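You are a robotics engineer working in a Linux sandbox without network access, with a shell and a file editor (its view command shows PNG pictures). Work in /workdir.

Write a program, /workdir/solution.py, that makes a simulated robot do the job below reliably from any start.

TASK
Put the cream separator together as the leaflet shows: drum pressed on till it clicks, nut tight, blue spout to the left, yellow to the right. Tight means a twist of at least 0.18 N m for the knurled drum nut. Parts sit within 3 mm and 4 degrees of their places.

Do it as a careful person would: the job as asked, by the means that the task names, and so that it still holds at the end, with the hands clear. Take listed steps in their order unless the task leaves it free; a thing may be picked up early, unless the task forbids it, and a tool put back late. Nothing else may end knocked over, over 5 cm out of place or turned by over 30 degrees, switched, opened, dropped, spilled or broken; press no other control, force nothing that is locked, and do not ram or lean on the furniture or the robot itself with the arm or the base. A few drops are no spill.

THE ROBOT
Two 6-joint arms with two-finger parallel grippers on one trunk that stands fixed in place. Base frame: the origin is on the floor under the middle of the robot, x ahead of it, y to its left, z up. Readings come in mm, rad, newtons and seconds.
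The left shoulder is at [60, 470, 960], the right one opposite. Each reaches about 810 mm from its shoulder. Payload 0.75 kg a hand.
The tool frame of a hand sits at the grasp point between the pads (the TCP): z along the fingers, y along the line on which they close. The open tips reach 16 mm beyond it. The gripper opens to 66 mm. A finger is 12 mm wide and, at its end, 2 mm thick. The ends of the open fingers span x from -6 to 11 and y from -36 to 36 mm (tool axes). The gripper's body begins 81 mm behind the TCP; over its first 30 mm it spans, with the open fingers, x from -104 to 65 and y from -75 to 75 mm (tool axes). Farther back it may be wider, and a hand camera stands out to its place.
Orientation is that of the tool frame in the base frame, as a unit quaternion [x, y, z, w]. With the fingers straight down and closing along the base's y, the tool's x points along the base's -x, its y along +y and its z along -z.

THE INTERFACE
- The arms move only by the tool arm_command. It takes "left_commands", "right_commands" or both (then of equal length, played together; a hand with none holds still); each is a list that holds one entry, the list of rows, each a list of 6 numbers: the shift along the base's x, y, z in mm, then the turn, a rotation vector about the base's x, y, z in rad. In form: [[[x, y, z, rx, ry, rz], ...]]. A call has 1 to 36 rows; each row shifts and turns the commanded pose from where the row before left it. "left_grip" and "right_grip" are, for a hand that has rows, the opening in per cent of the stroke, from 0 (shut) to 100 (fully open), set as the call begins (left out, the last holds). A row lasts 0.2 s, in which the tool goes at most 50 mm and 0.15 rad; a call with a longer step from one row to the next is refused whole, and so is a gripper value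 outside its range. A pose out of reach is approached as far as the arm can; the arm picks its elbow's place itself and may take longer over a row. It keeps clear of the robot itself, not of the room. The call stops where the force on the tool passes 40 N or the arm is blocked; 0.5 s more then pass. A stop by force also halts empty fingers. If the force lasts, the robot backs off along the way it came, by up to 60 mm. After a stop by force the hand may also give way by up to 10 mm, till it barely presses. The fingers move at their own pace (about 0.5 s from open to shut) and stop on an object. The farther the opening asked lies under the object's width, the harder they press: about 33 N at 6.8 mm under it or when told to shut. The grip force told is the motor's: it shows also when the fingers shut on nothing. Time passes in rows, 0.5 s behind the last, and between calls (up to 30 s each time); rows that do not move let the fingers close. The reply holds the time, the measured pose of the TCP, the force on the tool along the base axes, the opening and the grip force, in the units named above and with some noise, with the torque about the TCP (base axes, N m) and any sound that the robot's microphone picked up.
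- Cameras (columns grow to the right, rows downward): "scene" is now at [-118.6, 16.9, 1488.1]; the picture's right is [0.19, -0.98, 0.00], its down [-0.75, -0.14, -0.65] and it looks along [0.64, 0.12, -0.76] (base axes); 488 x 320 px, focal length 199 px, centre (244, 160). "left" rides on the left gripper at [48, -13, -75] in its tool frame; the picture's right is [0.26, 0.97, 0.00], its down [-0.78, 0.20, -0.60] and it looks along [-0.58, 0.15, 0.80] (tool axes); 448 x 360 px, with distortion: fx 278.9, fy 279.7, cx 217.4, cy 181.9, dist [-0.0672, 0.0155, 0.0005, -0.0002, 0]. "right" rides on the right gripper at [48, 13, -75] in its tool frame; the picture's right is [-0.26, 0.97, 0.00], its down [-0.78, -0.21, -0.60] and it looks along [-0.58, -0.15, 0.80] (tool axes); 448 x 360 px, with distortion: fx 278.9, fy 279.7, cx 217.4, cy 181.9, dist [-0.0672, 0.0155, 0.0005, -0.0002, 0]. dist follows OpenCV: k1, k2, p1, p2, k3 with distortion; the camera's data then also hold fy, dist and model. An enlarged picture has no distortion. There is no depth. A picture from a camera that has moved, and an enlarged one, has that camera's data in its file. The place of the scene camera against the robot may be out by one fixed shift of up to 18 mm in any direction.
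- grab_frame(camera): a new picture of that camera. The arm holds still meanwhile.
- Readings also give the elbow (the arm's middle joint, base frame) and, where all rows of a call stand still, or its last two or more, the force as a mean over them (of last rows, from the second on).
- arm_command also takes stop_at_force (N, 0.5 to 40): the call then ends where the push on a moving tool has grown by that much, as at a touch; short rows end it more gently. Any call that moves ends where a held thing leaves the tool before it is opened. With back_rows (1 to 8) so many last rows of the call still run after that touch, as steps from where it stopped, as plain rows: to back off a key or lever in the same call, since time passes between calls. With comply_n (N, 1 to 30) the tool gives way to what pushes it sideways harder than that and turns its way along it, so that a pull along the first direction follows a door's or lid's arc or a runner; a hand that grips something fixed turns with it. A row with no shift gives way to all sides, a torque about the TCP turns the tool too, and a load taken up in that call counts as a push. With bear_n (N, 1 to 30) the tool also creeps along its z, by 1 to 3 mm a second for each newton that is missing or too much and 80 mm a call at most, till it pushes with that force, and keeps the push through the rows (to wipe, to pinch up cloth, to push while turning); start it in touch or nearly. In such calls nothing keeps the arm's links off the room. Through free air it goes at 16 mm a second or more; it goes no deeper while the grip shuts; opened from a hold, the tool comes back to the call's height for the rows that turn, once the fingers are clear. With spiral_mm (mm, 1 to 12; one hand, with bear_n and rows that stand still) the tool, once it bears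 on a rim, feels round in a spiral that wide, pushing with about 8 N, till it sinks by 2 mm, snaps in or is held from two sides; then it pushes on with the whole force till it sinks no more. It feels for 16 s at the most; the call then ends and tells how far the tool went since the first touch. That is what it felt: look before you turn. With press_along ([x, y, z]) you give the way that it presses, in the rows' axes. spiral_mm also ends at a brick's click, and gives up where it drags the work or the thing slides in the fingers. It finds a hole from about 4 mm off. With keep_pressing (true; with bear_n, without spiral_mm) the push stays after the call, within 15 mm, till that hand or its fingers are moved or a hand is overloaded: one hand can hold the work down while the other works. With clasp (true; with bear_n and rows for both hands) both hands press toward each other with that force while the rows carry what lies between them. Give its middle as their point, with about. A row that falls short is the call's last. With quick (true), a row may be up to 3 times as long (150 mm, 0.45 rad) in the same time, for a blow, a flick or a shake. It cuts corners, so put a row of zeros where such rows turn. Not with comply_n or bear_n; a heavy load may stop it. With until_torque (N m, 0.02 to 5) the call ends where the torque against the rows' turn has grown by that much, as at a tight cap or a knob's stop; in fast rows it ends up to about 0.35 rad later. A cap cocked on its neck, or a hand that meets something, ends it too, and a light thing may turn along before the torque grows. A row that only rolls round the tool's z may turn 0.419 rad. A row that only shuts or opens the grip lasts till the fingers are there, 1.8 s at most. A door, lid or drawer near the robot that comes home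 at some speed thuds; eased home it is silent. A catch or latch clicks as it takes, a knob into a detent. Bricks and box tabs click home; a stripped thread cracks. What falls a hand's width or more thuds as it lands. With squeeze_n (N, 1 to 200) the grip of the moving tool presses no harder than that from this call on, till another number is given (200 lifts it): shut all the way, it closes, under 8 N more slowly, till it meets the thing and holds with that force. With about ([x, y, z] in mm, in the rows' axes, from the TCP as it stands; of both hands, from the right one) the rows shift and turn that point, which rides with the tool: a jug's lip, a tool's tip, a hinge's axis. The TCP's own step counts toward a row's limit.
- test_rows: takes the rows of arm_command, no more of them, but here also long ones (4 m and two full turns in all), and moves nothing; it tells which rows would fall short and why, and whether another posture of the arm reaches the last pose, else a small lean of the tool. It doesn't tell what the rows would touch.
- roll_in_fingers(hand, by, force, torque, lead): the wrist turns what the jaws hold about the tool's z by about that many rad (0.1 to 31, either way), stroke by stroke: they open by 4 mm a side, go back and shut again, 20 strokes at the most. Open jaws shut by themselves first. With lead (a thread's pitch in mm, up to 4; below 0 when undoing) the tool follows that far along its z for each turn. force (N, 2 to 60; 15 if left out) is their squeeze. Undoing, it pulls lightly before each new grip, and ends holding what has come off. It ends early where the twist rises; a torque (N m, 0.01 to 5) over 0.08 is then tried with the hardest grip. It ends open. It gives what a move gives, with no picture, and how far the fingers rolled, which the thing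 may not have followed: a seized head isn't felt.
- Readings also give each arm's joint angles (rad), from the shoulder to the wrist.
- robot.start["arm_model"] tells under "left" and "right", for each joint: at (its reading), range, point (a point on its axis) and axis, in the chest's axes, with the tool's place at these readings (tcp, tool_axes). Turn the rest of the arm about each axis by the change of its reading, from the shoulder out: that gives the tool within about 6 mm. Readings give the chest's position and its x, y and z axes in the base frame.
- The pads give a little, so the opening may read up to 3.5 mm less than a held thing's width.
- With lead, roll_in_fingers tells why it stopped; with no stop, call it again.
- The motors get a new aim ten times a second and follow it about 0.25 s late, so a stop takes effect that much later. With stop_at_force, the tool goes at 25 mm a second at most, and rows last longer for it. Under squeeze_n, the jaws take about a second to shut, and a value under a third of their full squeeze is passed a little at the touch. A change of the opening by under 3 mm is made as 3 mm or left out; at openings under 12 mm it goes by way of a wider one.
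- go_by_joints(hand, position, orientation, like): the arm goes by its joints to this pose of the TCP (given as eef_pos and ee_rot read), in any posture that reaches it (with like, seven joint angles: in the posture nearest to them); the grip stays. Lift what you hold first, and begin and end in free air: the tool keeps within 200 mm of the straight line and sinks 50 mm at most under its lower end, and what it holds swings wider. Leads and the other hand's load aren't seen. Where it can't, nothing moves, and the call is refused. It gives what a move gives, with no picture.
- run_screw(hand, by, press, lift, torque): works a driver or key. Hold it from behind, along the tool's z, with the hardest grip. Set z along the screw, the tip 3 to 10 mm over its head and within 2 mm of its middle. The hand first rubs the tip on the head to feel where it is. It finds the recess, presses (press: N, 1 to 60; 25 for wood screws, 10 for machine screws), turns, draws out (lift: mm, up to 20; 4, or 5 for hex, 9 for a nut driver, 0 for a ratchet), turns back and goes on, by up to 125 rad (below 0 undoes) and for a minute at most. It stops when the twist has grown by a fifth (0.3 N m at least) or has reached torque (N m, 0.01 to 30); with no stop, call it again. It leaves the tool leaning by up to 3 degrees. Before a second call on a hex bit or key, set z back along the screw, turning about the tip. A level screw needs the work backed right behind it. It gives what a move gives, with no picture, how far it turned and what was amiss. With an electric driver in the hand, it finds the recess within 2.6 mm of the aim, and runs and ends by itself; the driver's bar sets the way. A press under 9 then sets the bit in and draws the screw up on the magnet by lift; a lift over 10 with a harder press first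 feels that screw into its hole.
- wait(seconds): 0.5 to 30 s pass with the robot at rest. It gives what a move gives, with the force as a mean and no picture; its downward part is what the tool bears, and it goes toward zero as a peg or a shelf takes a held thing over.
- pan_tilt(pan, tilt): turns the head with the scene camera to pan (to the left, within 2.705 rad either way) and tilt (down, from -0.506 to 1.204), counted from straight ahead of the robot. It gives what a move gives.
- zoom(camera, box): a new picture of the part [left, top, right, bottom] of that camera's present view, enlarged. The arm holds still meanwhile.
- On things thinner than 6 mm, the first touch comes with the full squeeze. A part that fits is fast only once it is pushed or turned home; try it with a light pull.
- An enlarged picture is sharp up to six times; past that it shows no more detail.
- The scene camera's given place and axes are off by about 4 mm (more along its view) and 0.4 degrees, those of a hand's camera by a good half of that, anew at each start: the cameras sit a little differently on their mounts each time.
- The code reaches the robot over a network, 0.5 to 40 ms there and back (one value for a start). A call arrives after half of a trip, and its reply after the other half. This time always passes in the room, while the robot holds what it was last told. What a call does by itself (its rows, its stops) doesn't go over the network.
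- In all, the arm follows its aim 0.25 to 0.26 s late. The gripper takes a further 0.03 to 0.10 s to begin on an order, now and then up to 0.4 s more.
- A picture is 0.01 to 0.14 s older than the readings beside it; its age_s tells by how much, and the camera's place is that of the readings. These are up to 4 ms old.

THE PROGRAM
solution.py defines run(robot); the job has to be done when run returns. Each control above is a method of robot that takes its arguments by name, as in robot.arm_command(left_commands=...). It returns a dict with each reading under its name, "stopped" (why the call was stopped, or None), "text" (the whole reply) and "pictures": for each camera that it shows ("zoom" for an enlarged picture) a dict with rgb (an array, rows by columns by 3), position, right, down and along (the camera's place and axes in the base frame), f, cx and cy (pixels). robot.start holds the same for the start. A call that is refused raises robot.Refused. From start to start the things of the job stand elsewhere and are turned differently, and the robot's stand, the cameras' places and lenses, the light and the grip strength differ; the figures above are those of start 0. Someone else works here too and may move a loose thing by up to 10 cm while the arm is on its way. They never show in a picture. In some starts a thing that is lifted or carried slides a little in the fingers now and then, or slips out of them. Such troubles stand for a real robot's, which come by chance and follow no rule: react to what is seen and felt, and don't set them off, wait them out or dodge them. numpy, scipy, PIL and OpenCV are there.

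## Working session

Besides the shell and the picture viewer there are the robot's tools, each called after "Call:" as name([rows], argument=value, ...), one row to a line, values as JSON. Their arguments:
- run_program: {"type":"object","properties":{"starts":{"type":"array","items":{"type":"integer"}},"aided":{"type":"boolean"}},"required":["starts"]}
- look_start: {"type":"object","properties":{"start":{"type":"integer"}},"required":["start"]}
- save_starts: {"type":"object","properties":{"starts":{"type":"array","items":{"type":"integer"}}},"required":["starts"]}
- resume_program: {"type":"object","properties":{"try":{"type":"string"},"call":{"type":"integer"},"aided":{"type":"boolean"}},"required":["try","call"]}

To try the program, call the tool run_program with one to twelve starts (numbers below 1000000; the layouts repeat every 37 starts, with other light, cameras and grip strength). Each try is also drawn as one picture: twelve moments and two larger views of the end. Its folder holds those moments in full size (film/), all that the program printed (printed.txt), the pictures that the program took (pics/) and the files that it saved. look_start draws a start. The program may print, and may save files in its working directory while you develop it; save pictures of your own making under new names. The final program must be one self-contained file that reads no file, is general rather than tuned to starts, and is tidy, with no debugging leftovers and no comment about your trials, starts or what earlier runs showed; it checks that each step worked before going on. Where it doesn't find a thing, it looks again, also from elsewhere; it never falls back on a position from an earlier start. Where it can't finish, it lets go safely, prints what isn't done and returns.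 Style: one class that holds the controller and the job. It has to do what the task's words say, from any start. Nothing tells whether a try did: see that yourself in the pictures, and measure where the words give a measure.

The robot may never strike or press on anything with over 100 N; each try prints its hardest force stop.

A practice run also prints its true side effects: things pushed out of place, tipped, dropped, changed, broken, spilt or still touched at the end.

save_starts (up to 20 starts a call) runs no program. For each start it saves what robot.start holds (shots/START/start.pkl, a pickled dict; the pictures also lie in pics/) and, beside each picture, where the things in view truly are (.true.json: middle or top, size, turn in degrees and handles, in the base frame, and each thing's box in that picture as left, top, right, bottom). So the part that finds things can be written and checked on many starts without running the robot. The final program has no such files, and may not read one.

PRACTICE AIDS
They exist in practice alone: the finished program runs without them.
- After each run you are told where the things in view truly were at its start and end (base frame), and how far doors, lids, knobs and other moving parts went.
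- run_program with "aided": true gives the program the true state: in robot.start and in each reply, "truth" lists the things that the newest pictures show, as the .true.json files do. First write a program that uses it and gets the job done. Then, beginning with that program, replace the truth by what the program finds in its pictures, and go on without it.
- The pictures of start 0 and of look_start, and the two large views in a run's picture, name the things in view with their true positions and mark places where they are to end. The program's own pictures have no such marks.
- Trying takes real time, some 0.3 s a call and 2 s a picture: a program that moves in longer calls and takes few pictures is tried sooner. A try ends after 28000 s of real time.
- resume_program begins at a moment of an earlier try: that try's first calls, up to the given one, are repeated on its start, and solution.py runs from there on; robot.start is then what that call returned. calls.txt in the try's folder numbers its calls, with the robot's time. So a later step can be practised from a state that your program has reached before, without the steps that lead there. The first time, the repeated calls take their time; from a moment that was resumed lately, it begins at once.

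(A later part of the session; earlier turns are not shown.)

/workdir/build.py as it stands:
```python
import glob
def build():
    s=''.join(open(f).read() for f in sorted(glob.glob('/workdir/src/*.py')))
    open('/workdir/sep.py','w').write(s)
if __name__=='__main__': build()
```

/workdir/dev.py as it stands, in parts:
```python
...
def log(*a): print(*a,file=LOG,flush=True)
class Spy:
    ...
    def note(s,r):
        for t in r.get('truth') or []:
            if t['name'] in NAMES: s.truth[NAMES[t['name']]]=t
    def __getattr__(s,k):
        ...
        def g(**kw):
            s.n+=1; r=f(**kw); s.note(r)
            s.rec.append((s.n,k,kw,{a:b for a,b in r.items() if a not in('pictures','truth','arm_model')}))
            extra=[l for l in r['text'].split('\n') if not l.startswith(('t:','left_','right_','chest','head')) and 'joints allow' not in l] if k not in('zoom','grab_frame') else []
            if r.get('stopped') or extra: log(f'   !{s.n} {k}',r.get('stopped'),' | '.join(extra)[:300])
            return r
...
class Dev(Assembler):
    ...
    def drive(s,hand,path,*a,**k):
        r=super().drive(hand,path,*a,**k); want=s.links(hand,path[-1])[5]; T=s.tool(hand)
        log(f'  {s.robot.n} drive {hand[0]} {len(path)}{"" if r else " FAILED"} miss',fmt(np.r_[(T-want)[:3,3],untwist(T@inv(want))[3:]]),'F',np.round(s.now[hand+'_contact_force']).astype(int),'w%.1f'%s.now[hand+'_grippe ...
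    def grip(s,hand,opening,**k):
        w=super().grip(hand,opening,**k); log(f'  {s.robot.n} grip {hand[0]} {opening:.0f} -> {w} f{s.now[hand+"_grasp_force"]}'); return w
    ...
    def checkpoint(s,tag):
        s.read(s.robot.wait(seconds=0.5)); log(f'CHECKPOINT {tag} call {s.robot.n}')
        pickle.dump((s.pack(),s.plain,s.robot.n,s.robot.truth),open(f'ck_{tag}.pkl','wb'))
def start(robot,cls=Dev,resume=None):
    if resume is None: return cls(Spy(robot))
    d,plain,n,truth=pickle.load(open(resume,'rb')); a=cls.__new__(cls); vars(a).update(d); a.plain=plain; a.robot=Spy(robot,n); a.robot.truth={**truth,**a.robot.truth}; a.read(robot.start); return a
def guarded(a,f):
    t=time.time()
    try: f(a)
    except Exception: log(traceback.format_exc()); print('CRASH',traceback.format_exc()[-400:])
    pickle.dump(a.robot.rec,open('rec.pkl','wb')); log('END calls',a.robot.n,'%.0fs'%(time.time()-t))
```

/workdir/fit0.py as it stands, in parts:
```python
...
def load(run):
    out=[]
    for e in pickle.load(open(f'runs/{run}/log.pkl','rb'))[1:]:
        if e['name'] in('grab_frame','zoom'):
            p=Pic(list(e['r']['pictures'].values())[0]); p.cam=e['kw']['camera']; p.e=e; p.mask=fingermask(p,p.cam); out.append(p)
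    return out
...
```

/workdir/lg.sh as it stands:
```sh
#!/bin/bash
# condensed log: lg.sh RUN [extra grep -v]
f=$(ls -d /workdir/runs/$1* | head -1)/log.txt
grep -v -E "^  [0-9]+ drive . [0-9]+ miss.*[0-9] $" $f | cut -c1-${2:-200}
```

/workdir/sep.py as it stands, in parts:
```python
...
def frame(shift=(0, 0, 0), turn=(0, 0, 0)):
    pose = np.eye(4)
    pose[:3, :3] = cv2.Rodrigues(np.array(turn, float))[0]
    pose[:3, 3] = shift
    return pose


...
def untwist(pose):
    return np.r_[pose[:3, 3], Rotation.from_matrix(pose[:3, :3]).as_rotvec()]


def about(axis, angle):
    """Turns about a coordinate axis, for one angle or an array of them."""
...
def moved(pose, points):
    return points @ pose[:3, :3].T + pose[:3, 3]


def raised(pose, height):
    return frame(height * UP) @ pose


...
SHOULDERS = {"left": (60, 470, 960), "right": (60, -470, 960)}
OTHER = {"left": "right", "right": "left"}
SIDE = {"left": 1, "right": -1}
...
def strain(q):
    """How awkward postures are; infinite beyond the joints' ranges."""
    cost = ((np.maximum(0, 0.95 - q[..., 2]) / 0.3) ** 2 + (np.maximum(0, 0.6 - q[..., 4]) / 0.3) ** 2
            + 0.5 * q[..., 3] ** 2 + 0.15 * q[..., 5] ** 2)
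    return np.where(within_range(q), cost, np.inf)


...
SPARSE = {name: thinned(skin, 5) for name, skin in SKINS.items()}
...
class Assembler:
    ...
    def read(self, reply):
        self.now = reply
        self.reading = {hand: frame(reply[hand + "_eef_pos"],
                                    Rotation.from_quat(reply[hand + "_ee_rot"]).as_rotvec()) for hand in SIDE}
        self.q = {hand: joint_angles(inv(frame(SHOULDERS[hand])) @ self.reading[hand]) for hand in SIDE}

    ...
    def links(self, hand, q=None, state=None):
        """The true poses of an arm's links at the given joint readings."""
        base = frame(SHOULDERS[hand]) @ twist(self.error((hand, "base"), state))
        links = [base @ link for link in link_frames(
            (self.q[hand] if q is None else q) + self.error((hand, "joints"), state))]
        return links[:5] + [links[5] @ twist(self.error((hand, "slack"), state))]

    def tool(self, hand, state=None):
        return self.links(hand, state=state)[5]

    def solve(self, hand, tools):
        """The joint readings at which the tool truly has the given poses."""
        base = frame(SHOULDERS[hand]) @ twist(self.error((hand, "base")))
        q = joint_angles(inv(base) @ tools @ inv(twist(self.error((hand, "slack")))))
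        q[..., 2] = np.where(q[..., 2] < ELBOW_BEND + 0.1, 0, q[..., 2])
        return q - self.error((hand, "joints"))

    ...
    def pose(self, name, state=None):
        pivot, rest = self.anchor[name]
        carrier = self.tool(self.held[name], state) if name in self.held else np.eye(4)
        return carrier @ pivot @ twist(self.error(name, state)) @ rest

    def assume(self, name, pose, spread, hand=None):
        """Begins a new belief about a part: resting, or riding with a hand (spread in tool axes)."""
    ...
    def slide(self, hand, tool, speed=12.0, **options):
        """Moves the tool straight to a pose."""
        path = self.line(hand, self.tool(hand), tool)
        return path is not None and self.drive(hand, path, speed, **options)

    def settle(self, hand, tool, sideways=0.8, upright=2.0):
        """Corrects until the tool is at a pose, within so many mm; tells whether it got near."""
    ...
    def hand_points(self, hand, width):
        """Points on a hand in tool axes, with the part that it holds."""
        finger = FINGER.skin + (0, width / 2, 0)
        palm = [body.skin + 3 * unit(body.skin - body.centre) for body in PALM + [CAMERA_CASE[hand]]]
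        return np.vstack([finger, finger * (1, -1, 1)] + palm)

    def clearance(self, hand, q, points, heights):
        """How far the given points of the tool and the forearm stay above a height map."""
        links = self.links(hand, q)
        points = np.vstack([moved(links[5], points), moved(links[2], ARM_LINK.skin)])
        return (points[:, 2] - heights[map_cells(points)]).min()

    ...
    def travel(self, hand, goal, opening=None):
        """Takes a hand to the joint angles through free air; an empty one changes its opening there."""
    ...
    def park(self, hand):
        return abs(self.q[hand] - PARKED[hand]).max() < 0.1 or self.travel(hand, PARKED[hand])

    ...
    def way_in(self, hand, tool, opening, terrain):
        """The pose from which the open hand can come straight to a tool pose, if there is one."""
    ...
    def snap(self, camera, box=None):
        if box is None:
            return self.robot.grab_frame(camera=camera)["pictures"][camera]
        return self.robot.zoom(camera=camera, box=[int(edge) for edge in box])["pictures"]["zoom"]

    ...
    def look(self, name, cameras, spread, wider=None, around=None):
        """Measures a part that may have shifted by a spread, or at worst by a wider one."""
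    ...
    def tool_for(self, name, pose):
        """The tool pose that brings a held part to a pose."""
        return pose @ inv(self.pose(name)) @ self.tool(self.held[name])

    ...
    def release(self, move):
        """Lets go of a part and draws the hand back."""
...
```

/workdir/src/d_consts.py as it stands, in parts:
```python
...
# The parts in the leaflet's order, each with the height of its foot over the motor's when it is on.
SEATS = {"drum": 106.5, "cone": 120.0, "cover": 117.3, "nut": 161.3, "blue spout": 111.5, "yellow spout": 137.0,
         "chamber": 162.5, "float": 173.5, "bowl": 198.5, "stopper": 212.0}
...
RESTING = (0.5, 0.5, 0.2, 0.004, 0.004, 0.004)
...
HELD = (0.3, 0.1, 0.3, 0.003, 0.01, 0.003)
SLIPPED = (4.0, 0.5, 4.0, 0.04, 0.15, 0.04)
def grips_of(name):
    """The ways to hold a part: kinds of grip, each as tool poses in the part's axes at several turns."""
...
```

View /workdir/v/a.png

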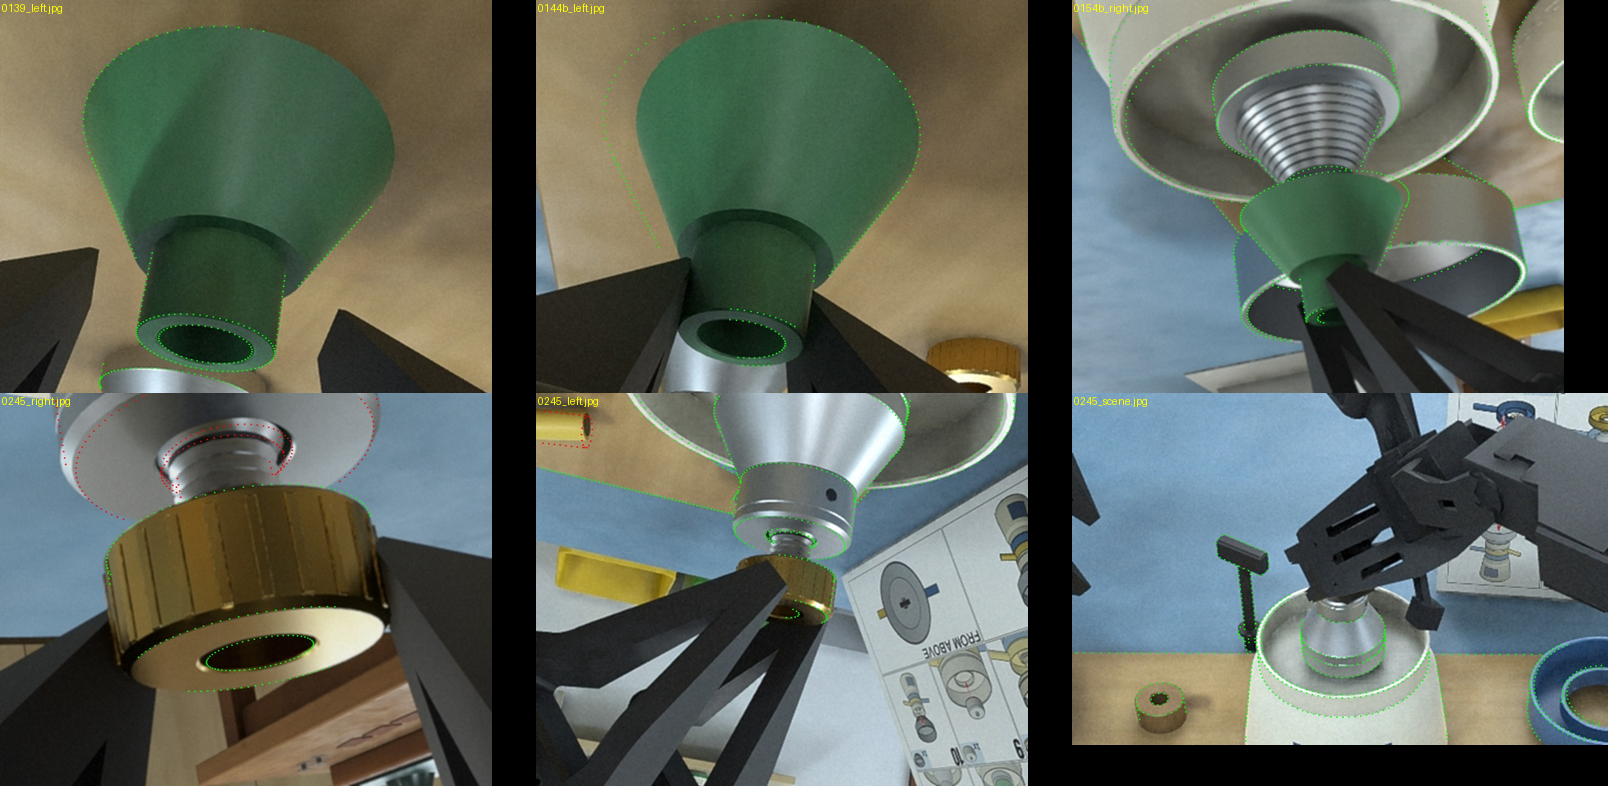

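```bash
cd /workdir; sed -i 's/"cone": 120.0, "cover": 117.3, "nut": 161.3/"cone": 122.0, "cover": 118.0, "nut": 162.0/' src/d_consts.py; python build.py
cat > solution.py <<'E'
import sys; sys.path.insert(0,'/workdir')
from dev import *
def tr(a): 
    T=a.robot.truth; return ' '.join(f"{n} {T[n]['centre']} y{T[n]['yaw']} t{T[n]['tilt']}" for n in ('nut','drum','cover'))
def job(a):
    h='right'; n='nut'; M=a.pose('motor'); A=np.radians(np.arange(-180,180,5))
    def arc(T):
        Q=a.solve(h,M@about(2,A)@inv(M)@T); ok=strain(Q)<6; return Q,ok
    T=a.tool_for(n,frame((*M[:2,3],a.pose(n)[2,3]),(0,0,untwist(a.pose(n))[5]))); Q,ok=arc(T); log('range',np.degrees(A[ok]).round()); i=36
    lo=np.flatnonzero(ok)[0]; a.drive(h,list(Q[lo:36][::-1]),push=3,learn=False); log('M',a.now['right_moment']); a.look(n,['scene',*SIDE],HELD,SLIPPED); log(tr(a))
    for kind in grips_of('nut'):
        Q,ok=arc(a.pose(n)@kind.tools[0]); log('tilt %.0f range %d'%(np.degrees(np.arccos(-kind.tools[0][2,2])),ok.sum()*5), 'at<3',(strain(Q)<3).sum()*5)
    a.release(a.move); a.look(n,['scene',*SIDE],RESTING); log(tr(a)); a.checkpoint('nut1')
def run(robot): guarded(start(robot,resume='/workdir/runs/020_start0/ck_nut_on.pkl'),job)
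E
```

```text
(no output)
```

Call:
resume_program(try="020_start0", call=246, aided=true)

```text
start 0: the program ran to its end; ended at 246 s after 11 calls; force stops 0; side effects: none; picture: runs/021_start0/film.png
truly, at the start (base frame, mm): dividing cone middle [400.0, -12.0, 775.0], turned -90.0 degrees; drum cover middle [411.0, -130.0, 780.0], turned 51.0 degrees; skim milk spout middle [605.0, -215.0, 774.0], turned 0.0 degrees; cream spout middle [401.0, -286.0, 774.0], turned 107.0 degrees; float chamber middle [420.0, 197.0, 779.0], turned -90.0 degrees; milk float middle [408.0, 403.0, 769.0], turned 18.0 degrees; separator bowl middle [580.0, 323.0, 800.0], turned -90.0 degrees; milk stopper middle [695.0, 107.0, 802.0], turned -122.0 degrees; separator drum middle [400.0, 75.0, 792.0], turned -90.0 degrees; knurled drum nut middle [490.0, -100.0, 764.0], turned -90.0 degrees; separator motor middle [565.0, 25.0, 820.0], turned -90.0 degrees; dairy board middle [515.0, 25.0, 764.0], turned -90.0 degrees
truly, at the end (base frame, mm): drum cover middle [564.0, 25.0, 898.0], turned 70.0 degrees; skim milk spout middle [605.0, -215.0, 774.0], turned 0.0 degrees; cream spout middle [401.0, -286.0, 774.0], turned 107.0 degrees; float chamber middle [420.0, 197.0, 779.0], turned -90.0 degrees; milk float middle [408.0, 403.0, 769.0], turned 18.0 degrees; separator bowl middle [580.0, 323.0, 800.0], turned -90.0 degrees; milk stopper middle [695.0, 107.0, 802.0], turned -122.0 degrees; separator drum middle [565.0, 25.0, 899.0], turned -10.0 degrees; knurled drum nut middle [565.0, 25.0, 937.0], turned -48.0 degrees; separator motor middle [565.0, 25.0, 820.0], turned -90.0 degrees; dairy board middle [515.0, 25.0, 764.0], turned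 -90.0 degrees; cream separator leaflet middle [839.0, -266.0, 883.0], turned -96.0 degrees
```

```bash
cd /workdir; ./lg.sh 021
```

```text
range [-25. -20. -15. -10.  -5.   0.   5.  10.  15.  20.  25.  30.]
  247 drive r 5 miss [-0.7 -0.5 0.2|0.0 0.1 0.0] F [-4 -5  2] w27.7 {'push': 3, 'learn': False}
M [0.01, -0.05, 0.1]
 0250 match nut q0.82 S: L:yel19,blu40,dru44,nut72/44 R:dru47,nut85/159 (0.3 -0.2 172.7 tilt 0.1 -0.2) err[ 0.4 -0.3 -0.3] tt0
nut [565.0, 25.0, 937.0] y-47.0 t0 drum [565.0, 25.0, 899.0] y-10.0 t0 cover [564.0, 25.0, 898.0] y70.0 t0
tilt 0 range 0 at<3 0
tilt 8 range 0 at<3 0
tilt 15 range 0 at<3 0
tilt 23 range 0 at<3 0
tilt 30 range 0 at<3 0
tilt 38 range 0 at<3 0
tilt 45 range 60 at<3 60
tilt 52 range 75 at<3 75
tilt 60 range 85 at<3 85
tilt 68 range 75 at<3 70
tilt 75 range 85 at<3 65
tilt 83 range 75 at<3 55
tilt 90 range 65 at<3 35
tilt 98 range 55 at<3 20
tilt 105 range 35 at<3 5
tilt 112 range 15 at<3 0
  251 drive r 1 miss [0.1 0.0 0.0|-0.0 -0.1 -0.2] F [-3 -2  0] w27.7 {'learn': False}
  252 grip r 46 -> 46.0 f0.1
 0256 match nut q0.77 S: L:yel18,blu39,nut71/120 R:mot50,nut80/216 (0.3 0.0 172.5 tilt 0.6 -0.2) err[ 0.4 -0.  -0.5] tt0
nut [565.0, 25.0, 937.0] y-48.0 t0 drum [565.0, 25.0, 899.0] y-10.0 t0 cover [564.0, 25.0, 898.0] y70.0 t0
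CHECKPOINT nut1 call 257
END calls 257 17s
```

```bash
cd /workdir; python - <<'E'
p='/workdir/src/k_job.py'; s=open(p).read()
s=s.replace('''

def run(robot):''','''
    # ------------------------------------------------------------ the nut

    def widest_stroke(self):
        """The hand, the grip and the headings, clockwise, that turn the nut farthest in one go."""
        terrain, seat, found = self.terrain(without="nut"), self.seat("nut"), []
        for hand, kind in itertools.product(SIDE, grips_of("nut")[4:10]):
            points = self.hand_points(hand, kind.opening)[::3]
            headings = np.arctan2(*(seat[:2, 3] - SHOULDERS[hand][:2])[::-1]) + np.radians(np.arange(90, -91, -5))
            low, high = (self.solve(hand, raised(seat, rise) @ about(2, headings) @ kind.tools[0]) for rise in (0, 12))
            good = [max(strain(a), strain(b)) < 4.5 and self.clearance(hand, a, points, terrain.narrow) > 0
                    for a, b in zip(low, high)]
            runs = [[i for i, _ in run] for fine, run in itertools.groupby(enumerate(good), lambda e: e[1]) if fine]
            if runs:
                found.append((hand, kind, headings[max(runs, key=len)]))
        return max(found, key=lambda entry: len(entry[2]) - entry[1].cost, default=None)

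    def arc(self, hand, kind, headings):
        """Joint angles that take a hand round the nut."""
        place = frame((*self.pose("motor")[:2, 3], self.pose("nut")[2, 3] + 1))
        return list(self.solve(hand, place @ about(2, headings) @ kind.tools[0]))


def run(robot):''')
open(p,'w').write(s)
E
python build.py
cat > solution.py <<'E'
import sys; sys.path.insert(0,'/workdir')
from dev import *
def tr(a): 
    T=a.robot.truth; return ' '.join(f"{n} {T[n]['centre'][2]} y{T[n]['yaw']} t{T[n]['tilt']}" for n in ('nut','drum','cover'))
def job(a):
    h,kind,H=a.widest_stroke(); log(h,np.degrees(np.arccos(-kind.tools[0][2,2])),np.degrees(H[[0,-1]])); a.park(OTHER[h])
    Q=a.arc(h,kind,H); mid=len(Q)//2; T=a.links(h,Q[mid])[5]; out=a.way_in(h,T,kind.opening,a.terrain())
    a.travel(h,a.solve(h,out),kind.opening); a.look('nut',[h],RESTING); a.slide(h,T); a.drive(h,Q[mid::-1])
    for k in range(30):
        a.look('nut',[h],(.1,.1,1,.003,.003,0),around=moved(a.pose('cover'),SPARSE['cover'])); Q=a.arc(h,kind,H); a.settle(h,a.links(h,Q[0])[5],1.2,1.5)
        w=a.grip(h,0); m0=a.now[h+'_moment']; ok=a.drive(h,Q[1:],push=2,learn=False,until_torque=.3); log('STROKE',k,m0,a.now[h+'_moment'],tr(a))
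        if not ok:
            a.checkpoint('nut_stop'); a.look('nut',[h],(.1,.1,1,.003,.003,0)); log(tr(a)); break
        a.grip(h,kind.opening); a.drive(h,Q[-2::-1])
        if k==7: a.checkpoint('nut8')
def run(robot): guarded(start(robot,resume='/workdir/runs/021_start0/ck_nut1.pkl'),job)
E
```

```text
(no output)
```

Call:
resume_program(try="021_start0", call=257, aided=true)

```text
start 0: the program ran to its end; ended at 564 s after 160 calls; force stops 0; side effects: sep nut is still touched; picture: runs/022_start0/film.png
truly, at the start (base frame, mm): dividing cone middle [400.0, -12.0, 775.0], turned -90.0 degrees; drum cover middle [411.0, -130.0, 780.0], turned 51.0 degrees; skim milk spout middle [605.0, -215.0, 774.0], turned 0.0 degrees; cream spout middle [401.0, -286.0, 774.0], turned 107.0 degrees; float chamber middle [420.0, 197.0, 779.0], turned -90.0 degrees; milk float middle [408.0, 403.0, 769.0], turned 18.0 degrees; separator bowl middle [580.0, 323.0, 800.0], turned -90.0 degrees; milk stopper middle [695.0, 107.0, 802.0], turned -122.0 degrees; separator drum middle [400.0, 75.0, 792.0], turned -90.0 degrees; knurled drum nut middle [490.0, -100.0, 764.0], turned -90.0 degrees; separator motor middle [565.0, 25.0, 820.0], turned -90.0 degrees; dairy board middle [515.0, 25.0, 764.0], turned -90.0 degrees
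truly, at the end (base frame, mm): drum cover middle [561.0, 23.0, 898.0], turned 68.0 degrees; skim milk spout middle [605.0, -215.0, 774.0], turned 0.0 degrees; cream spout middle [401.0, -286.0, 774.0], turned 107.0 degrees; float chamber middle [420.0, 197.0, 779.0], turned -90.0 degrees; milk float middle [408.0, 403.0, 769.0], turned 18.0 degrees; separator bowl middle [580.0, 323.0, 800.0], turned -90.0 degrees; milk stopper middle [695.0, 107.0, 802.0], turned -122.0 degrees; separator drum middle [561.0, 23.0, 899.0], turned -13.0 degrees; knurled drum nut middle [561.0, 23.0, 926.0], turned -33.0 degrees; separator motor middle [561.0, 23.0, 820.0], turned -93.0 degrees; dairy board middle [515.0, 25.0, 764.0], turned -90.0 degrees; cream separator leaflet middle [839.0, -266.0, 883.0], turned -96.0 degrees
```

```bash
cd /workdir; ./lg.sh 022 170 | grep -v "grip . 46" | head -90
```

```text
left 52.5 [  8.42 -91.58]
 0261 match nut q0.78 L:mot40,nut78/218 (0.3 -0.3 172.5 tilt 0.6 -0.3) err[ 0.4 -0.3 -0.5] tt0
 0264 match nut q0.55 L:dru37,nut56/109 (0.3 -0.2 172.7 tilt 0.6 -0.2) err[ 0.4 -0.2 -0.3] tt0
  270 grip l 0 -> 27.7 f33.0
  271 drive l 20 miss [0.2 0.9 -1.8|0.5 0.1 0.6] F [-8  4  1] w27.7 {'push': 2, 'learn': False, 'until_torque': 0.3}
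STROKE 0 [0.01, -0.08, -0.04] [-0.02, -0.13, 0.04] nut 936.0 y-147.0 t0 drum 899.0 y-10.0 t0 cover 898.0 y70.0 t0
 0274 match nut q0.56 L:nut57/109 (0.3 -0.2 172.2 tilt 0.7 -0.1) err[ 0.4 -0.2  0.2] tt0
  278 grip l 0 -> 27.7 f33.2
  279 drive l 20 miss [-0.6 -0.3 -2.2|0.3 -0.3 0.9] F [-8  3  2] w27.7 {'push': 2, 'learn': False, 'until_torque': 0.3}
STROKE 1 [-0.05, -0.15, -0.11] [0.0, -0.21, 0.13] nut 936.0 y112.0 t0 drum 899.0 y-10.0 t0 cover 898.0 y70.0 t0
 0282 match nut q0.56 L:dru30,nut56/107 (0.2 -0.2 171.7 tilt 0.7 -0.1) err[ 0.3 -0.2 -0.3] tt0
  284 grip l 0 -> 27.4 f32.9
  285 drive l 20 miss [-0.5 -0.2 -0.6|0.0 -0.3 0.9] F [-7  3  2] w27.4 {'push': 2, 'learn': False, 'until_torque': 0.3}
STROKE 2 [-0.11, 0.07, 0.0] [0.07, -0.12, 0.11] nut 935.0 y14.0 t0 drum 899.0 y-10.0 t0 cover 898.0 y70.0 t0
 0288 match nut q0.54 L:dru38,cov46,nut55/109 (0.2 -0.2 171.3 tilt 0.6 -0.0) err[ 0.3 -0.2  0.3] tt0
  289 grip l 0 -> 27.7 f33.0
  290 drive l 20 miss [-0.2 0.7 -1.2|0.3 0.0 0.3] F [-10   4   2] w27.7 {'push': 2, 'learn': False, 'until_torque': 0.3}
STROKE 3 [0.05, -0.08, -0.06] [-0.01, -0.14, 0.1] nut 935.0 y-84.0 t0 drum 899.0 y-10.0 t0 cover 898.0 y70.0 t0
 0293 match nut q0.54 L:dru42,cov43,nut55/109 (0.2 -0.2 170.9 tilt 0.7 0.0) err[ 0.3 -0.1 -0.1] tt0
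  294 grip l 0 -> 27.7 f32.0
  295 drive l 20 miss [-0.5 -0.2 -2.3|0.4 -0.4 0.8] F [-8  3  2] w27.7 {'push': 2, 'learn': False, 'until_torque': 0.3}
STROKE 4 [0.13, 0.12, -0.11] [0.05, -0.17, 0.13] nut 934.0 y175.0 t0 drum 899.0 y-10.0 t0 cover 898.0 y70.0 t0
 0298 match nut q0.61 L:dru43,cov46,nut62/108 (0.2 -0.2 170.4 tilt 0.6 0.1) err[ 0.3 -0.1  0.4] tt0
  300 grip l 0 -> 27.4 f32.9
  301 drive l 20 miss [-0.6 -0.7 -0.3|-0.0 -0.5 0.7] F [-7  2  2] w27.4 {'push': 2, 'learn': False, 'until_torque': 0.3}
STROKE 5 [-0.05, 0.13, 0.06] [0.0, -0.08, 0.17] nut 934.0 y75.0 t0 drum 899.0 y-10.0 t0 cover 898.0 y70.0 t0
 0304 match nut q0.59 L:dru35,cov45,nut59/109 (0.2 -0.2 169.9 tilt 0.6 0.1) err[ 0.3 -0.2 -0.1] tt0
  305 grip l 0 -> 27.7 f33.0
  306 drive l 20 miss [-0.4 -0.3 -0.6|0.2 -0.2 0.6] F [-7  2  2] w27.4 {'push': 2, 'learn': False, 'until_torque': 0.3}
STROKE 6 [-0.13, -0.19, -0.03] [-0.06, -0.14, 0.11] nut 933.0 y-20.0 t0 drum 899.0 y-10.0 t0 cover 898.0 y70.0 t0
 0309 match nut q0.57 L:dru48,cov45,nut58/109 (0.2 -0.2 169.4 tilt 0.6 0.2) err[ 0.2 -0.1  0.4] tt0
  314 grip l 0 -> 27.7 f33.4
  315 drive l 20 miss [-0.8 -0.6 -0.8|0.0 -0.0 1.2] F [-7  2  3] w27.7 {'push': 2, 'learn': False, 'until_torque': 0.3}
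STROKE 7 [0.0, 0.15, 0.0] [0.04, -0.24, 0.13] nut 933.0 y-121.0 t0 drum 899.0 y-11.0 t0 cover 898.0 y70.0 t0
CHECKPOINT nut8 call 318
 0319 match nut q0.58 L:dru41,nut59/130 (0.2 -0.2 169.1 tilt 0.6 0.2) err[ 0.2 -0.2  0.1] tt0
  326 grip l 0 -> 27.4 f32.8
  327 drive l 20 miss [-1.2 -0.8 -3.5|0.7 -0.2 0.8] F [-6  2  1] w27.4 {'push': 2, 'learn': False, 'until_torque': 0.3}
STROKE 8 [0.24, 0.12, 0.08] [-0.27, -0.17, 0.07] nut 932.0 y138.0 t0 drum 899.0 y-11.0 t0 cover 898.0 y69.0 t0
 0330 match nut q0.53 L:dru40,cov40,nut54/109 (0.1 -0.2 168.6 tilt 0.6 0.3) err[ 0.2 -0.2  0.6] tt0
  331 grip l 0 -> 27.4 f33.1
  332 drive l 20 miss [-1.4 -0.5 -1.2|0.3 -0.3 0.8] F [-7  3  3] w27.4 {'push': 2, 'learn': False, 'until_torque': 0.3}
STROKE 9 [-0.12, 0.06, -0.12] [-0.07, -0.22, 0.12] nut 932.0 y44.0 t0 drum 899.0 y-11.0 t0 cover 898.0 y69.0 t0
 0335 match nut q0.57 L:cov43,nut58/109 (0.1 -0.2 168.2 tilt 0.6 0.4) err[ 0.1 -0.1  0.2] tt0
  336 grip l 0 -> 27.7 f32.8
  337 drive l 20 miss [-1.2 -0.3 -0.6|0.2 -0.1 0.7] F [-8  5  3] w27.4 {'push': 2, 'learn': False, 'until_torque': 0.3}
STROKE 10 [0.04, -0.13, -0.06] [-0.03, -0.1, 0.09] nut 931.0 y-49.0 t0 drum 899.0 y-11.0 t0 cover 898.0 y69.0 t0
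 0340 match nut q0.59 L:dru46,cov49,nut59/131 (0.1 -0.2 167.8 tilt 0.6 0.4) err[ 0.1 -0.1  0.8] tt0
  347 grip l 0 -> 27.7 f32.6
  348 drive l 20 miss [-1.8 -0.7 -3.4|0.5 -0.4 0.5] F [-5  2  0] w27.7 {'push': 2, 'learn': False, 'until_torque': 0.3}
STROKE 11 [-0.03, -0.17, -0.09] [-0.19, -0.27, 0.08] nut 931.0 y-147.0 t0 drum 899.0 y-11.0 t0 cover 898.0 y69.0 t0
 0351 match nut q0.56 L:dru26,cov41,nut57/109 (0.0 -0.1 167.3 tilt 0.6 0.4) err[ 0.1 -0.1  0.3] tt0
  353 grip l 0 -> 27.7 f33.1
  354 drive l 20 miss [-1.5 -1.4 -0.8|0.2 -0.1 0.2] F [-7  4  4] w27.4 {'push': 2, 'learn': False, 'until_torque': 0.3}
STROKE 12 [-0.15, -0.13, -0.02] [-0.08, -0.07, 0.11] nut 930.0 y110.0 t0 drum 899.0 y-11.0 t0 cover 898.0 y69.0 t0
 0357 match nut q0.58 L:dru34,cov37,nut58/109 (-0.0 -0.1 166.9 tilt 0.5 0.4) err[ 0.  -0.   0.8] tt0
  363 grip l 0 -> 27.4 f32.6
  364 drive l 20 miss [-1.9 -1.8 0.9|0.2 -0.2 0.0] F [-8  4  2] w27.0 {'push': 2, 'learn': False, 'until_torque': 0.3}
STROKE 13 [0.11, 0.02, 0.08] [-0.14, -0.19, 0.08] nut 930.0 y14.0 t0 drum 899.0 y-12.0 t0 cover 898.0 y69.0 t0
 0367 match nut q0.72 L:mot50,cov42,nut73/131 (-0.0 -0.1 166.4 tilt 0.5 0.4) err[ 0.  -0.   0.4] tt0
  369 grip l 0 -> 27.7 f32.7
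  370 drive l 20 miss [-2.1 -2.5 -0.5|0.1 -0.4 0.1] F [-7  2  2] w27.4 {'push': 2, 'learn': False, 'until_torque': 0.3}
STROKE 14 [-0.17, -0.16, -0.07] [-0.06, -0.14, 0.12] nut 929.0 y-79.0 t0 drum 899.0 y-12.0 t0 cover 898.0 y69.0 t0
 0373 match nut q0.59 L:mot50,cov41,nut60/132 (-0.1 -0.0 165.8 tilt 0.5 0.4) err[-0.   0.   0.8] tt0
  374 grip l 0 -> 27.7 f33.6
  375 drive l 20 miss [-2.0 -1.6 -1.7|0.4 -0.1 0.3] F [-6  3  2] w27.7 {'push': 2, 'learn': False, 'until_torque': 0.3}
STROKE 15 [0.03, 0.04, 0.05] [-0.16, -0.17, 0.11] nut 929.0 y-178.0 t0 drum 899.0 y-12.0 t0 cover 898.0 y69.0 t0
 0378 match nut q0.68 L:cov44,nut68/132 (-0.1 -0.0 165.4 tilt 0.4 0.4) err[-0.   0.   0.4] tt0
  379 grip l 0 -> 27.7 f32.9
  380 drive l 20 miss [-1.9 -1.5 -1.0|0.3 0.0 0.4] F [-9  3  2] w27.4 {'push': 2, 'learn': False, 'until_torque': 0.3}
STROKE 16 [0.08, 0.12, 0.09] [-0.19, -0.19, 0.12] nut 928.0 y78.0 t0 drum 899.0 y-12.0 t0 cover 898.0 y69.0 t0
 0383 match nut q0.68 L:cov44,nut68/136 (-0.1 0.0 165.0 tilt 0.4 0.4) err[-0.  0.  1.] tt0
  388 grip l 0 -> 27.7 f32.8
  389 drive l 20 miss [-1.9 -1.1 -1.0|0.1 -0.1 0.4] F [-8  3  2] w27.4 {'push': 2, 'learn': False, 'until_torque': 0.3}
STROKE 17 [0.0, -0.02, -0.03] [0.12, -0.02, 0.13] nut 928.0 y-18.0 t0 drum 899.0 y-12.0 t0 cover 898.0 y68.0 t0
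 0392 match nut q0.71 L:cov44,nut72/132 (-0.1 0.0 164.4 tilt 0.4 0.4) err[-0.   0.1  0.4] tt0
  396 grip l 0 -> 27.7 f33.0
  397 drive l 20 miss [-1.7 -1.4 -2.0|0.2 -0.2 0.5] F [-10   5   2] w27.7 {'push': 2, 'learn': False, 'until_torque': 0.3}
STROKE 18 [-0.09, 0.02, 0.01] [-0.05, -0.21, 0.08] nut 927.0 y-117.0 t0 drum 899.0 y-12.0 t0 cover 898.0 y68.0 t0
 0400 match nut q0.64 L:mot50,cov41,nut64/136 (-0.2 0.0 164.2 tilt 0.4 0.4) err[-0.1  0.1  1.2] tt0
  401 grip l 0 -> 27.4 f33.0
  402 drive l 20 miss [-2.4 -3.2 0.1|-0.0 -0.4 0.7] F [-7  2  2] w27.4 {'push': 2, 'learn': False, 'until_torque': 0.3}
STROKE 19 [0.04, 0.11, 0.18] [-0.12, -0.21, 0.13] nut 927.0 y137.0 t0 drum 899.0 y-13.0 t0 cover 898.0 y68.0 t0
 0405 match nut q0.62 L:mot49,cov37,nut63/136 (-0.2 0.0 163.7 tilt 0.3 0.3) err[-0.1  0.1  0.7] tt0
  407 grip l 0 -> 27.4 f33.2
  408 drive l 20 miss [-2.6 -3.8 -0.1|0.2 -0.4 0.3] F [-10   4   2] w27.4 {'push': 2, 'learn': False, 'until_torque': 0.3}
STROKE 20 [-0.16, -0.11, -0.04] [-0.12, -0.12, 0.0] nut 926.0 y41.0 t0 drum 899.0 y-13.0 t0 cover 898.0 y68.0 t0
 0411 match nut q0.64 L:mot48,cov37,nut65/125 (-0.2 0.0 163.3 tilt 0.4 0.3) err[-0.2  0.1  1.3] tt0
  414 grip l 0 -> 27.7 f32.7
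   !415 arm_command stopped in row 17 (left hand): the torque grew by the amount asked; the commanded pose is now the measured one stopped in row 17 (left hand): the torq
```

```bash
cd /workdir; tail -8 runs/022_start0/log.txt | cut -c1-330; python - <<'E'
import pickle
rec=pickle.load(open('runs/022_start0/rec.pkl','rb'))
for n,k,kw,r in rec[-4:]:
    if 'left_eef_pos' in r: print(n,k,r['t'],r['left_eef_pos'],r['left_contact_force'],r['left_moment'],r['text'][:200] if n==415 else '')
E
ls runs/022_start0/film; grep -c . runs/022_start0/calls.txt
```

```text
  414 grip l 0 -> 27.7 f32.7
   !415 arm_command stopped in row 17 (left hand): the torque grew by the amount asked; the commanded pose is now the measured one stopped in row 17 (left hand): the torque grew by the amount asked; the commanded pose is now the measured one
  415 drive l 20 FAILED miss [-3.2 -1.6 -0.3|0.2 0.3 10.5] F [ 5 -1  2] w27.4 {'push': 2, 'learn': False, 'until_torque': 0.3}
STROKE 21 [-0.1, -0.11, -0.08] [0.04, 0.02, -0.27] nut 926.0 y-33.0 t0 drum 899.0 y-13.0 t0 cover 898.0 y68.0 t0
CHECKPOINT nut_stop call 416
 0417 match nut q0.89 L:nut90/82 (-0.4 -0.0 162.5 tilt 0.3 0.2) err[-0.4 -0.   0.5] tt0
nut 926.0 y-33.0 t0 drum 899.0 y-13.0 t0 cover 898.0 y68.0 t0
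END calls 417 585s
414 arm_command 558.4 [559.0, 20.2, 942.1] [-6.9, 10.5, -1.0] [-0.1, -0.11, -0.08] 
415 arm_command 563.3 [558.3, 24.7, 935.7] [4.8, -0.9, 2.2] [0.04, 0.02, -0.27] t: 563.3
left_eef_pos: [558.3, 24.7, 935.7]
left_ee_rot: [0.598, 0.675, -0.275, 0.334]
left_contact_force: [4.8, -0.9, 2.2]
left_moment: [0.04, 0.02, -0.27]
left_gripper_width: 27.4
left_grasp_force: 
416 wait 564.3 [558.3, 24.7, 935.7] [4.8, -1.5, 3.1] [-0.09, 0.02, -0.26] 
00_237s.png
01_252s.png
02_280s.png
03_300s.png
04_338s.png
05_356s.png
06_397s.png
07_418s.png
08_465s.png
09_493s.png
10_549s.png
11_564s.png
417
```

View /workdir/runs/022_start0/film.png

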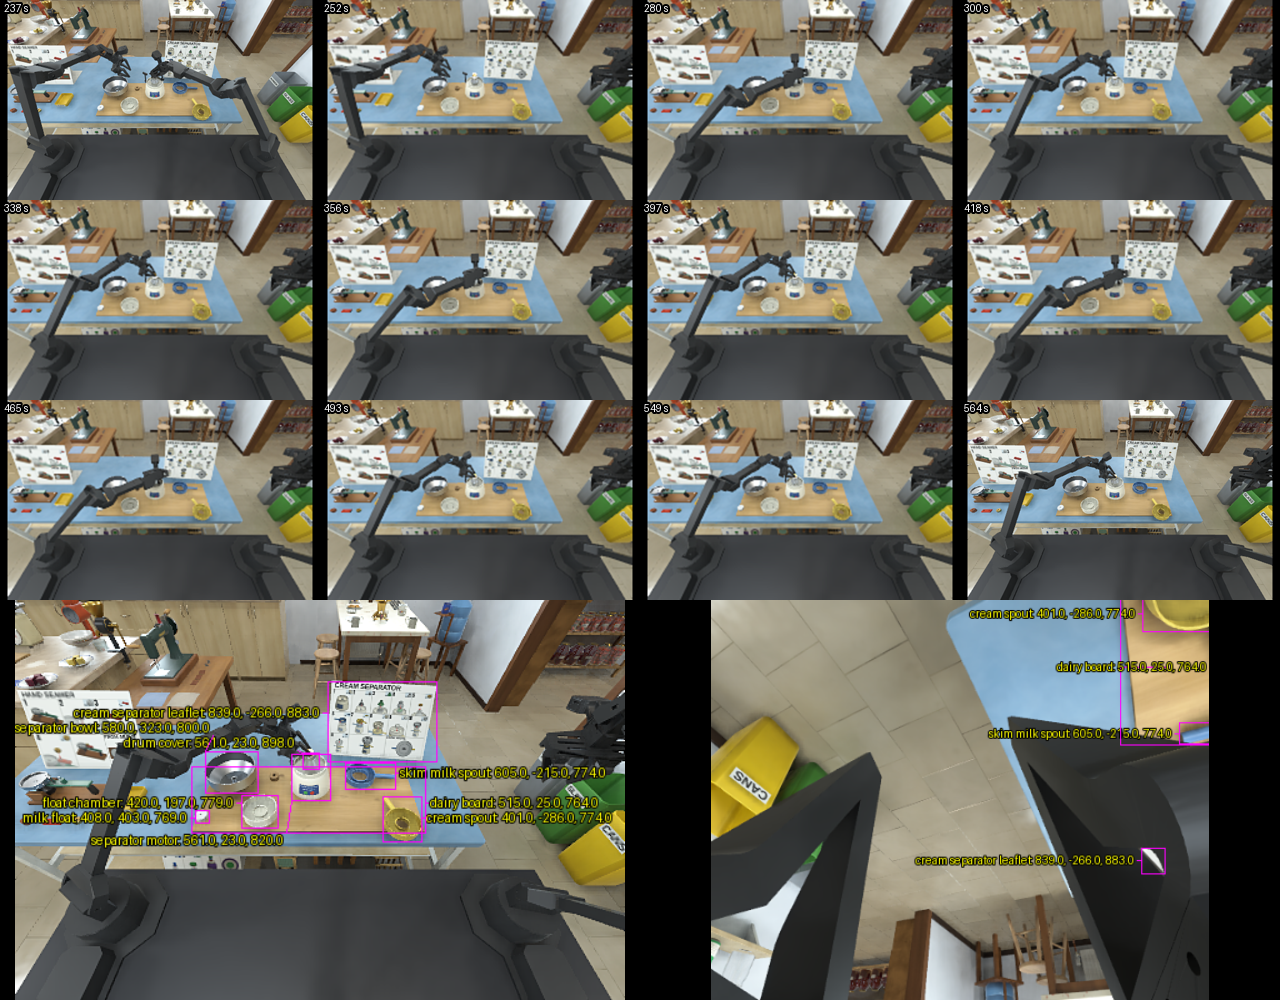

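```bash
cd /workdir; for d in runs/013_*; do echo $d $(stat -c %y $d/solution.py | cut -c12-19) $(stat -c %y $(ls $d/pics/*.png | head -1) | cut -c12-19) $(stat -c %y $d/film.png | cut -c12-19); done | sort -k2; nproc; ps aux --sort=-%cpu | head -4 | cut -c1-150
python - <<'E'
p='/workdir/dev.py'; s=open(p).read()
s=s.replace("s.n+=1; r=f(**kw); s.note(r)","s.n+=1; t=time.time(); r=f(**kw); s.note(r); r['real']=time.time()-t")
s=s.replace("log('END calls',a.robot.n,'%.0fs'%(time.time()-t))","R=a.robot.rec; T=[e[3]['t'] for e in R if 't' in e[3]] or [0]; log('END calls',a.robot.n,'real %.0fs sim %.0fs cpu %.0fs'%(time.time()-t,T[-1]-T[0],time.process_time()),{k:(sum(e[1]==k for e in R),round(sum(e[3]['real'] for e in R if e[1]==k))) for k in {e[1] for e in R}})")
open(p,'w').write(s)
E
cat > solution.py <<'E'
import sys; sys.path.insert(0,'/workdir')
from dev import *
def tr(a): 
    T=a.robot.truth; return ' '.join(f"{n} {T[n]['centre']} y{T[n]['yaw']}" for n in ('nut','drum','motor'))
def job(a):
    h,kind,H=a.widest_stroke(); a.grip(h,40); log(a.now['left_eef_pos']); Q=a.arc(h,kind,H); a.drive(h,Q[14:8:-1]); log(tr(a))
    a.assume('nut',a.pose('nut'),(3,3,.5,0,0,0)); a.assume('cover',a.pose('cover'),(3,3,.5,0,0,0))
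    for tq in (.3,.5,.8,None):
        Q=a.arc(h,kind,H); a.settle(h,a.links(h,Q[7])[5]); a.grip(h,0); r0=a.reading[h]; log('M',a.now['left_moment'])
        P=frame(a.pose('motor')[:3,3]+(-3.5,-2,0)); T=a.tool(h)
        for k in range(5):
            ok=a.drive(h,list(a.solve(h,P@about(2,-np.radians([5*k+5]))@inv(P)@T)),push=2,learn=False,**({'until_torque':tq} if tq else {}))
            a.snap('scene',[200,130,281,183]); log('  TQ',tq,'turned %.1f'%np.degrees(untwist(a.reading[h]@inv(r0))[5]),a.now['left_moment'],tr(a))
            if not ok: break
        a.grip(h,40)
def run(robot): guarded(start(robot,resume='/workdir/runs/022_start0/ck_nut_stop.pkl'),job)
E
```

```text
runs/013_start35 18:48:55 00:00:00 00:00:00
runs/013_start33 18:48:57 00:00:00 00:00:00
runs/013_start36 18:48:57 00:00:00 00:00:00
runs/013_start9 18:48:57 00:00:00 00:00:00
runs/013_start31 18:49:10 00:00:00 00:00:00
runs/013_start20 18:49:11 00:00:00 00:00:00
runs/013_start17 18:49:12 00:00:00 00:00:00
runs/013_start28 18:49:12 00:00:00 00:00:00
runs/013_start14 18:49:24 00:00:00 00:00:00
runs/013_start1 18:49:26 00:00:00 00:00:00
runs/013_start25 18:49:26 00:00:00 00:00:00
runs/013_start7 18:49:26 00:00:00 00:00:00
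2
USER       PID %CPU %MEM    VSZ   RSS TTY      STAT START   TIME COMMAND
root      3504  0.4  0.0      0     0 ?        I    19:50   0:00 [kworker/0:2-cgroup_pidlist_destroy]
root         1  0.2  0.3  65000 13044 ?        S<Ll 17:37   0:21 /process_api --firecracker-init --addr 0.0.0.0:2024 --max-ws-buffer-size 32768 --bloc
```

Call:
resume_program(try="022_start0", call=416, aided=true)

```text
start 0: the program ran to its end; ended at 613 s after 62 calls; force stops 0; side effects: none; picture: runs/023_start0/film.png
truly, at the start (base frame, mm): dividing cone middle [400.0, -12.0, 775.0], turned -90.0 degrees; drum cover middle [411.0, -130.0, 780.0], turned 51.0 degrees; skim milk spout middle [605.0, -215.0, 774.0], turned 0.0 degrees; cream spout middle [401.0, -286.0, 774.0], turned 107.0 degrees; float chamber middle [420.0, 197.0, 779.0], turned -90.0 degrees; milk float middle [408.0, 403.0, 769.0], turned 18.0 degrees; separator bowl middle [580.0, 323.0, 800.0], turned -90.0 degrees; milk stopper middle [695.0, 107.0, 802.0], turned -122.0 degrees; separator drum middle [400.0, 75.0, 792.0], turned -90.0 degrees; knurled drum nut middle [490.0, -100.0, 764.0], turned -90.0 degrees; separator motor middle [565.0, 25.0, 820.0], turned -90.0 degrees; dairy board middle [515.0, 25.0, 764.0], turned -90.0 degrees
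truly, at the end (base frame, mm): drum cover middle [550.0, 16.0, 898.0], turned 56.0 degrees; skim milk spout middle [605.0, -215.0, 774.0], turned 0.0 degrees; cream spout middle [401.0, -286.0, 774.0], turned 107.0 degrees; float chamber middle [420.0, 197.0, 779.0], turned -90.0 degrees; milk float middle [408.0, 403.0, 769.0], turned 18.0 degrees; separator bowl middle [580.0, 323.0, 800.0], turned -90.0 degrees; milk stopper middle [695.0, 107.0, 802.0], turned -122.0 degrees; separator drum middle [550.0, 16.0, 899.0], turned -25.0 degrees; knurled drum nut middle [550.0, 16.0, 926.0], turned -45.0 degrees; separator motor middle [550.0, 16.0, 820.0], turned -105.0 degrees; dairy board middle [515.0, 25.0, 764.0], turned -90.0 degrees; cream separator leaflet middle [839.0, -266.0, 883.0], turned -96.0 degrees
```

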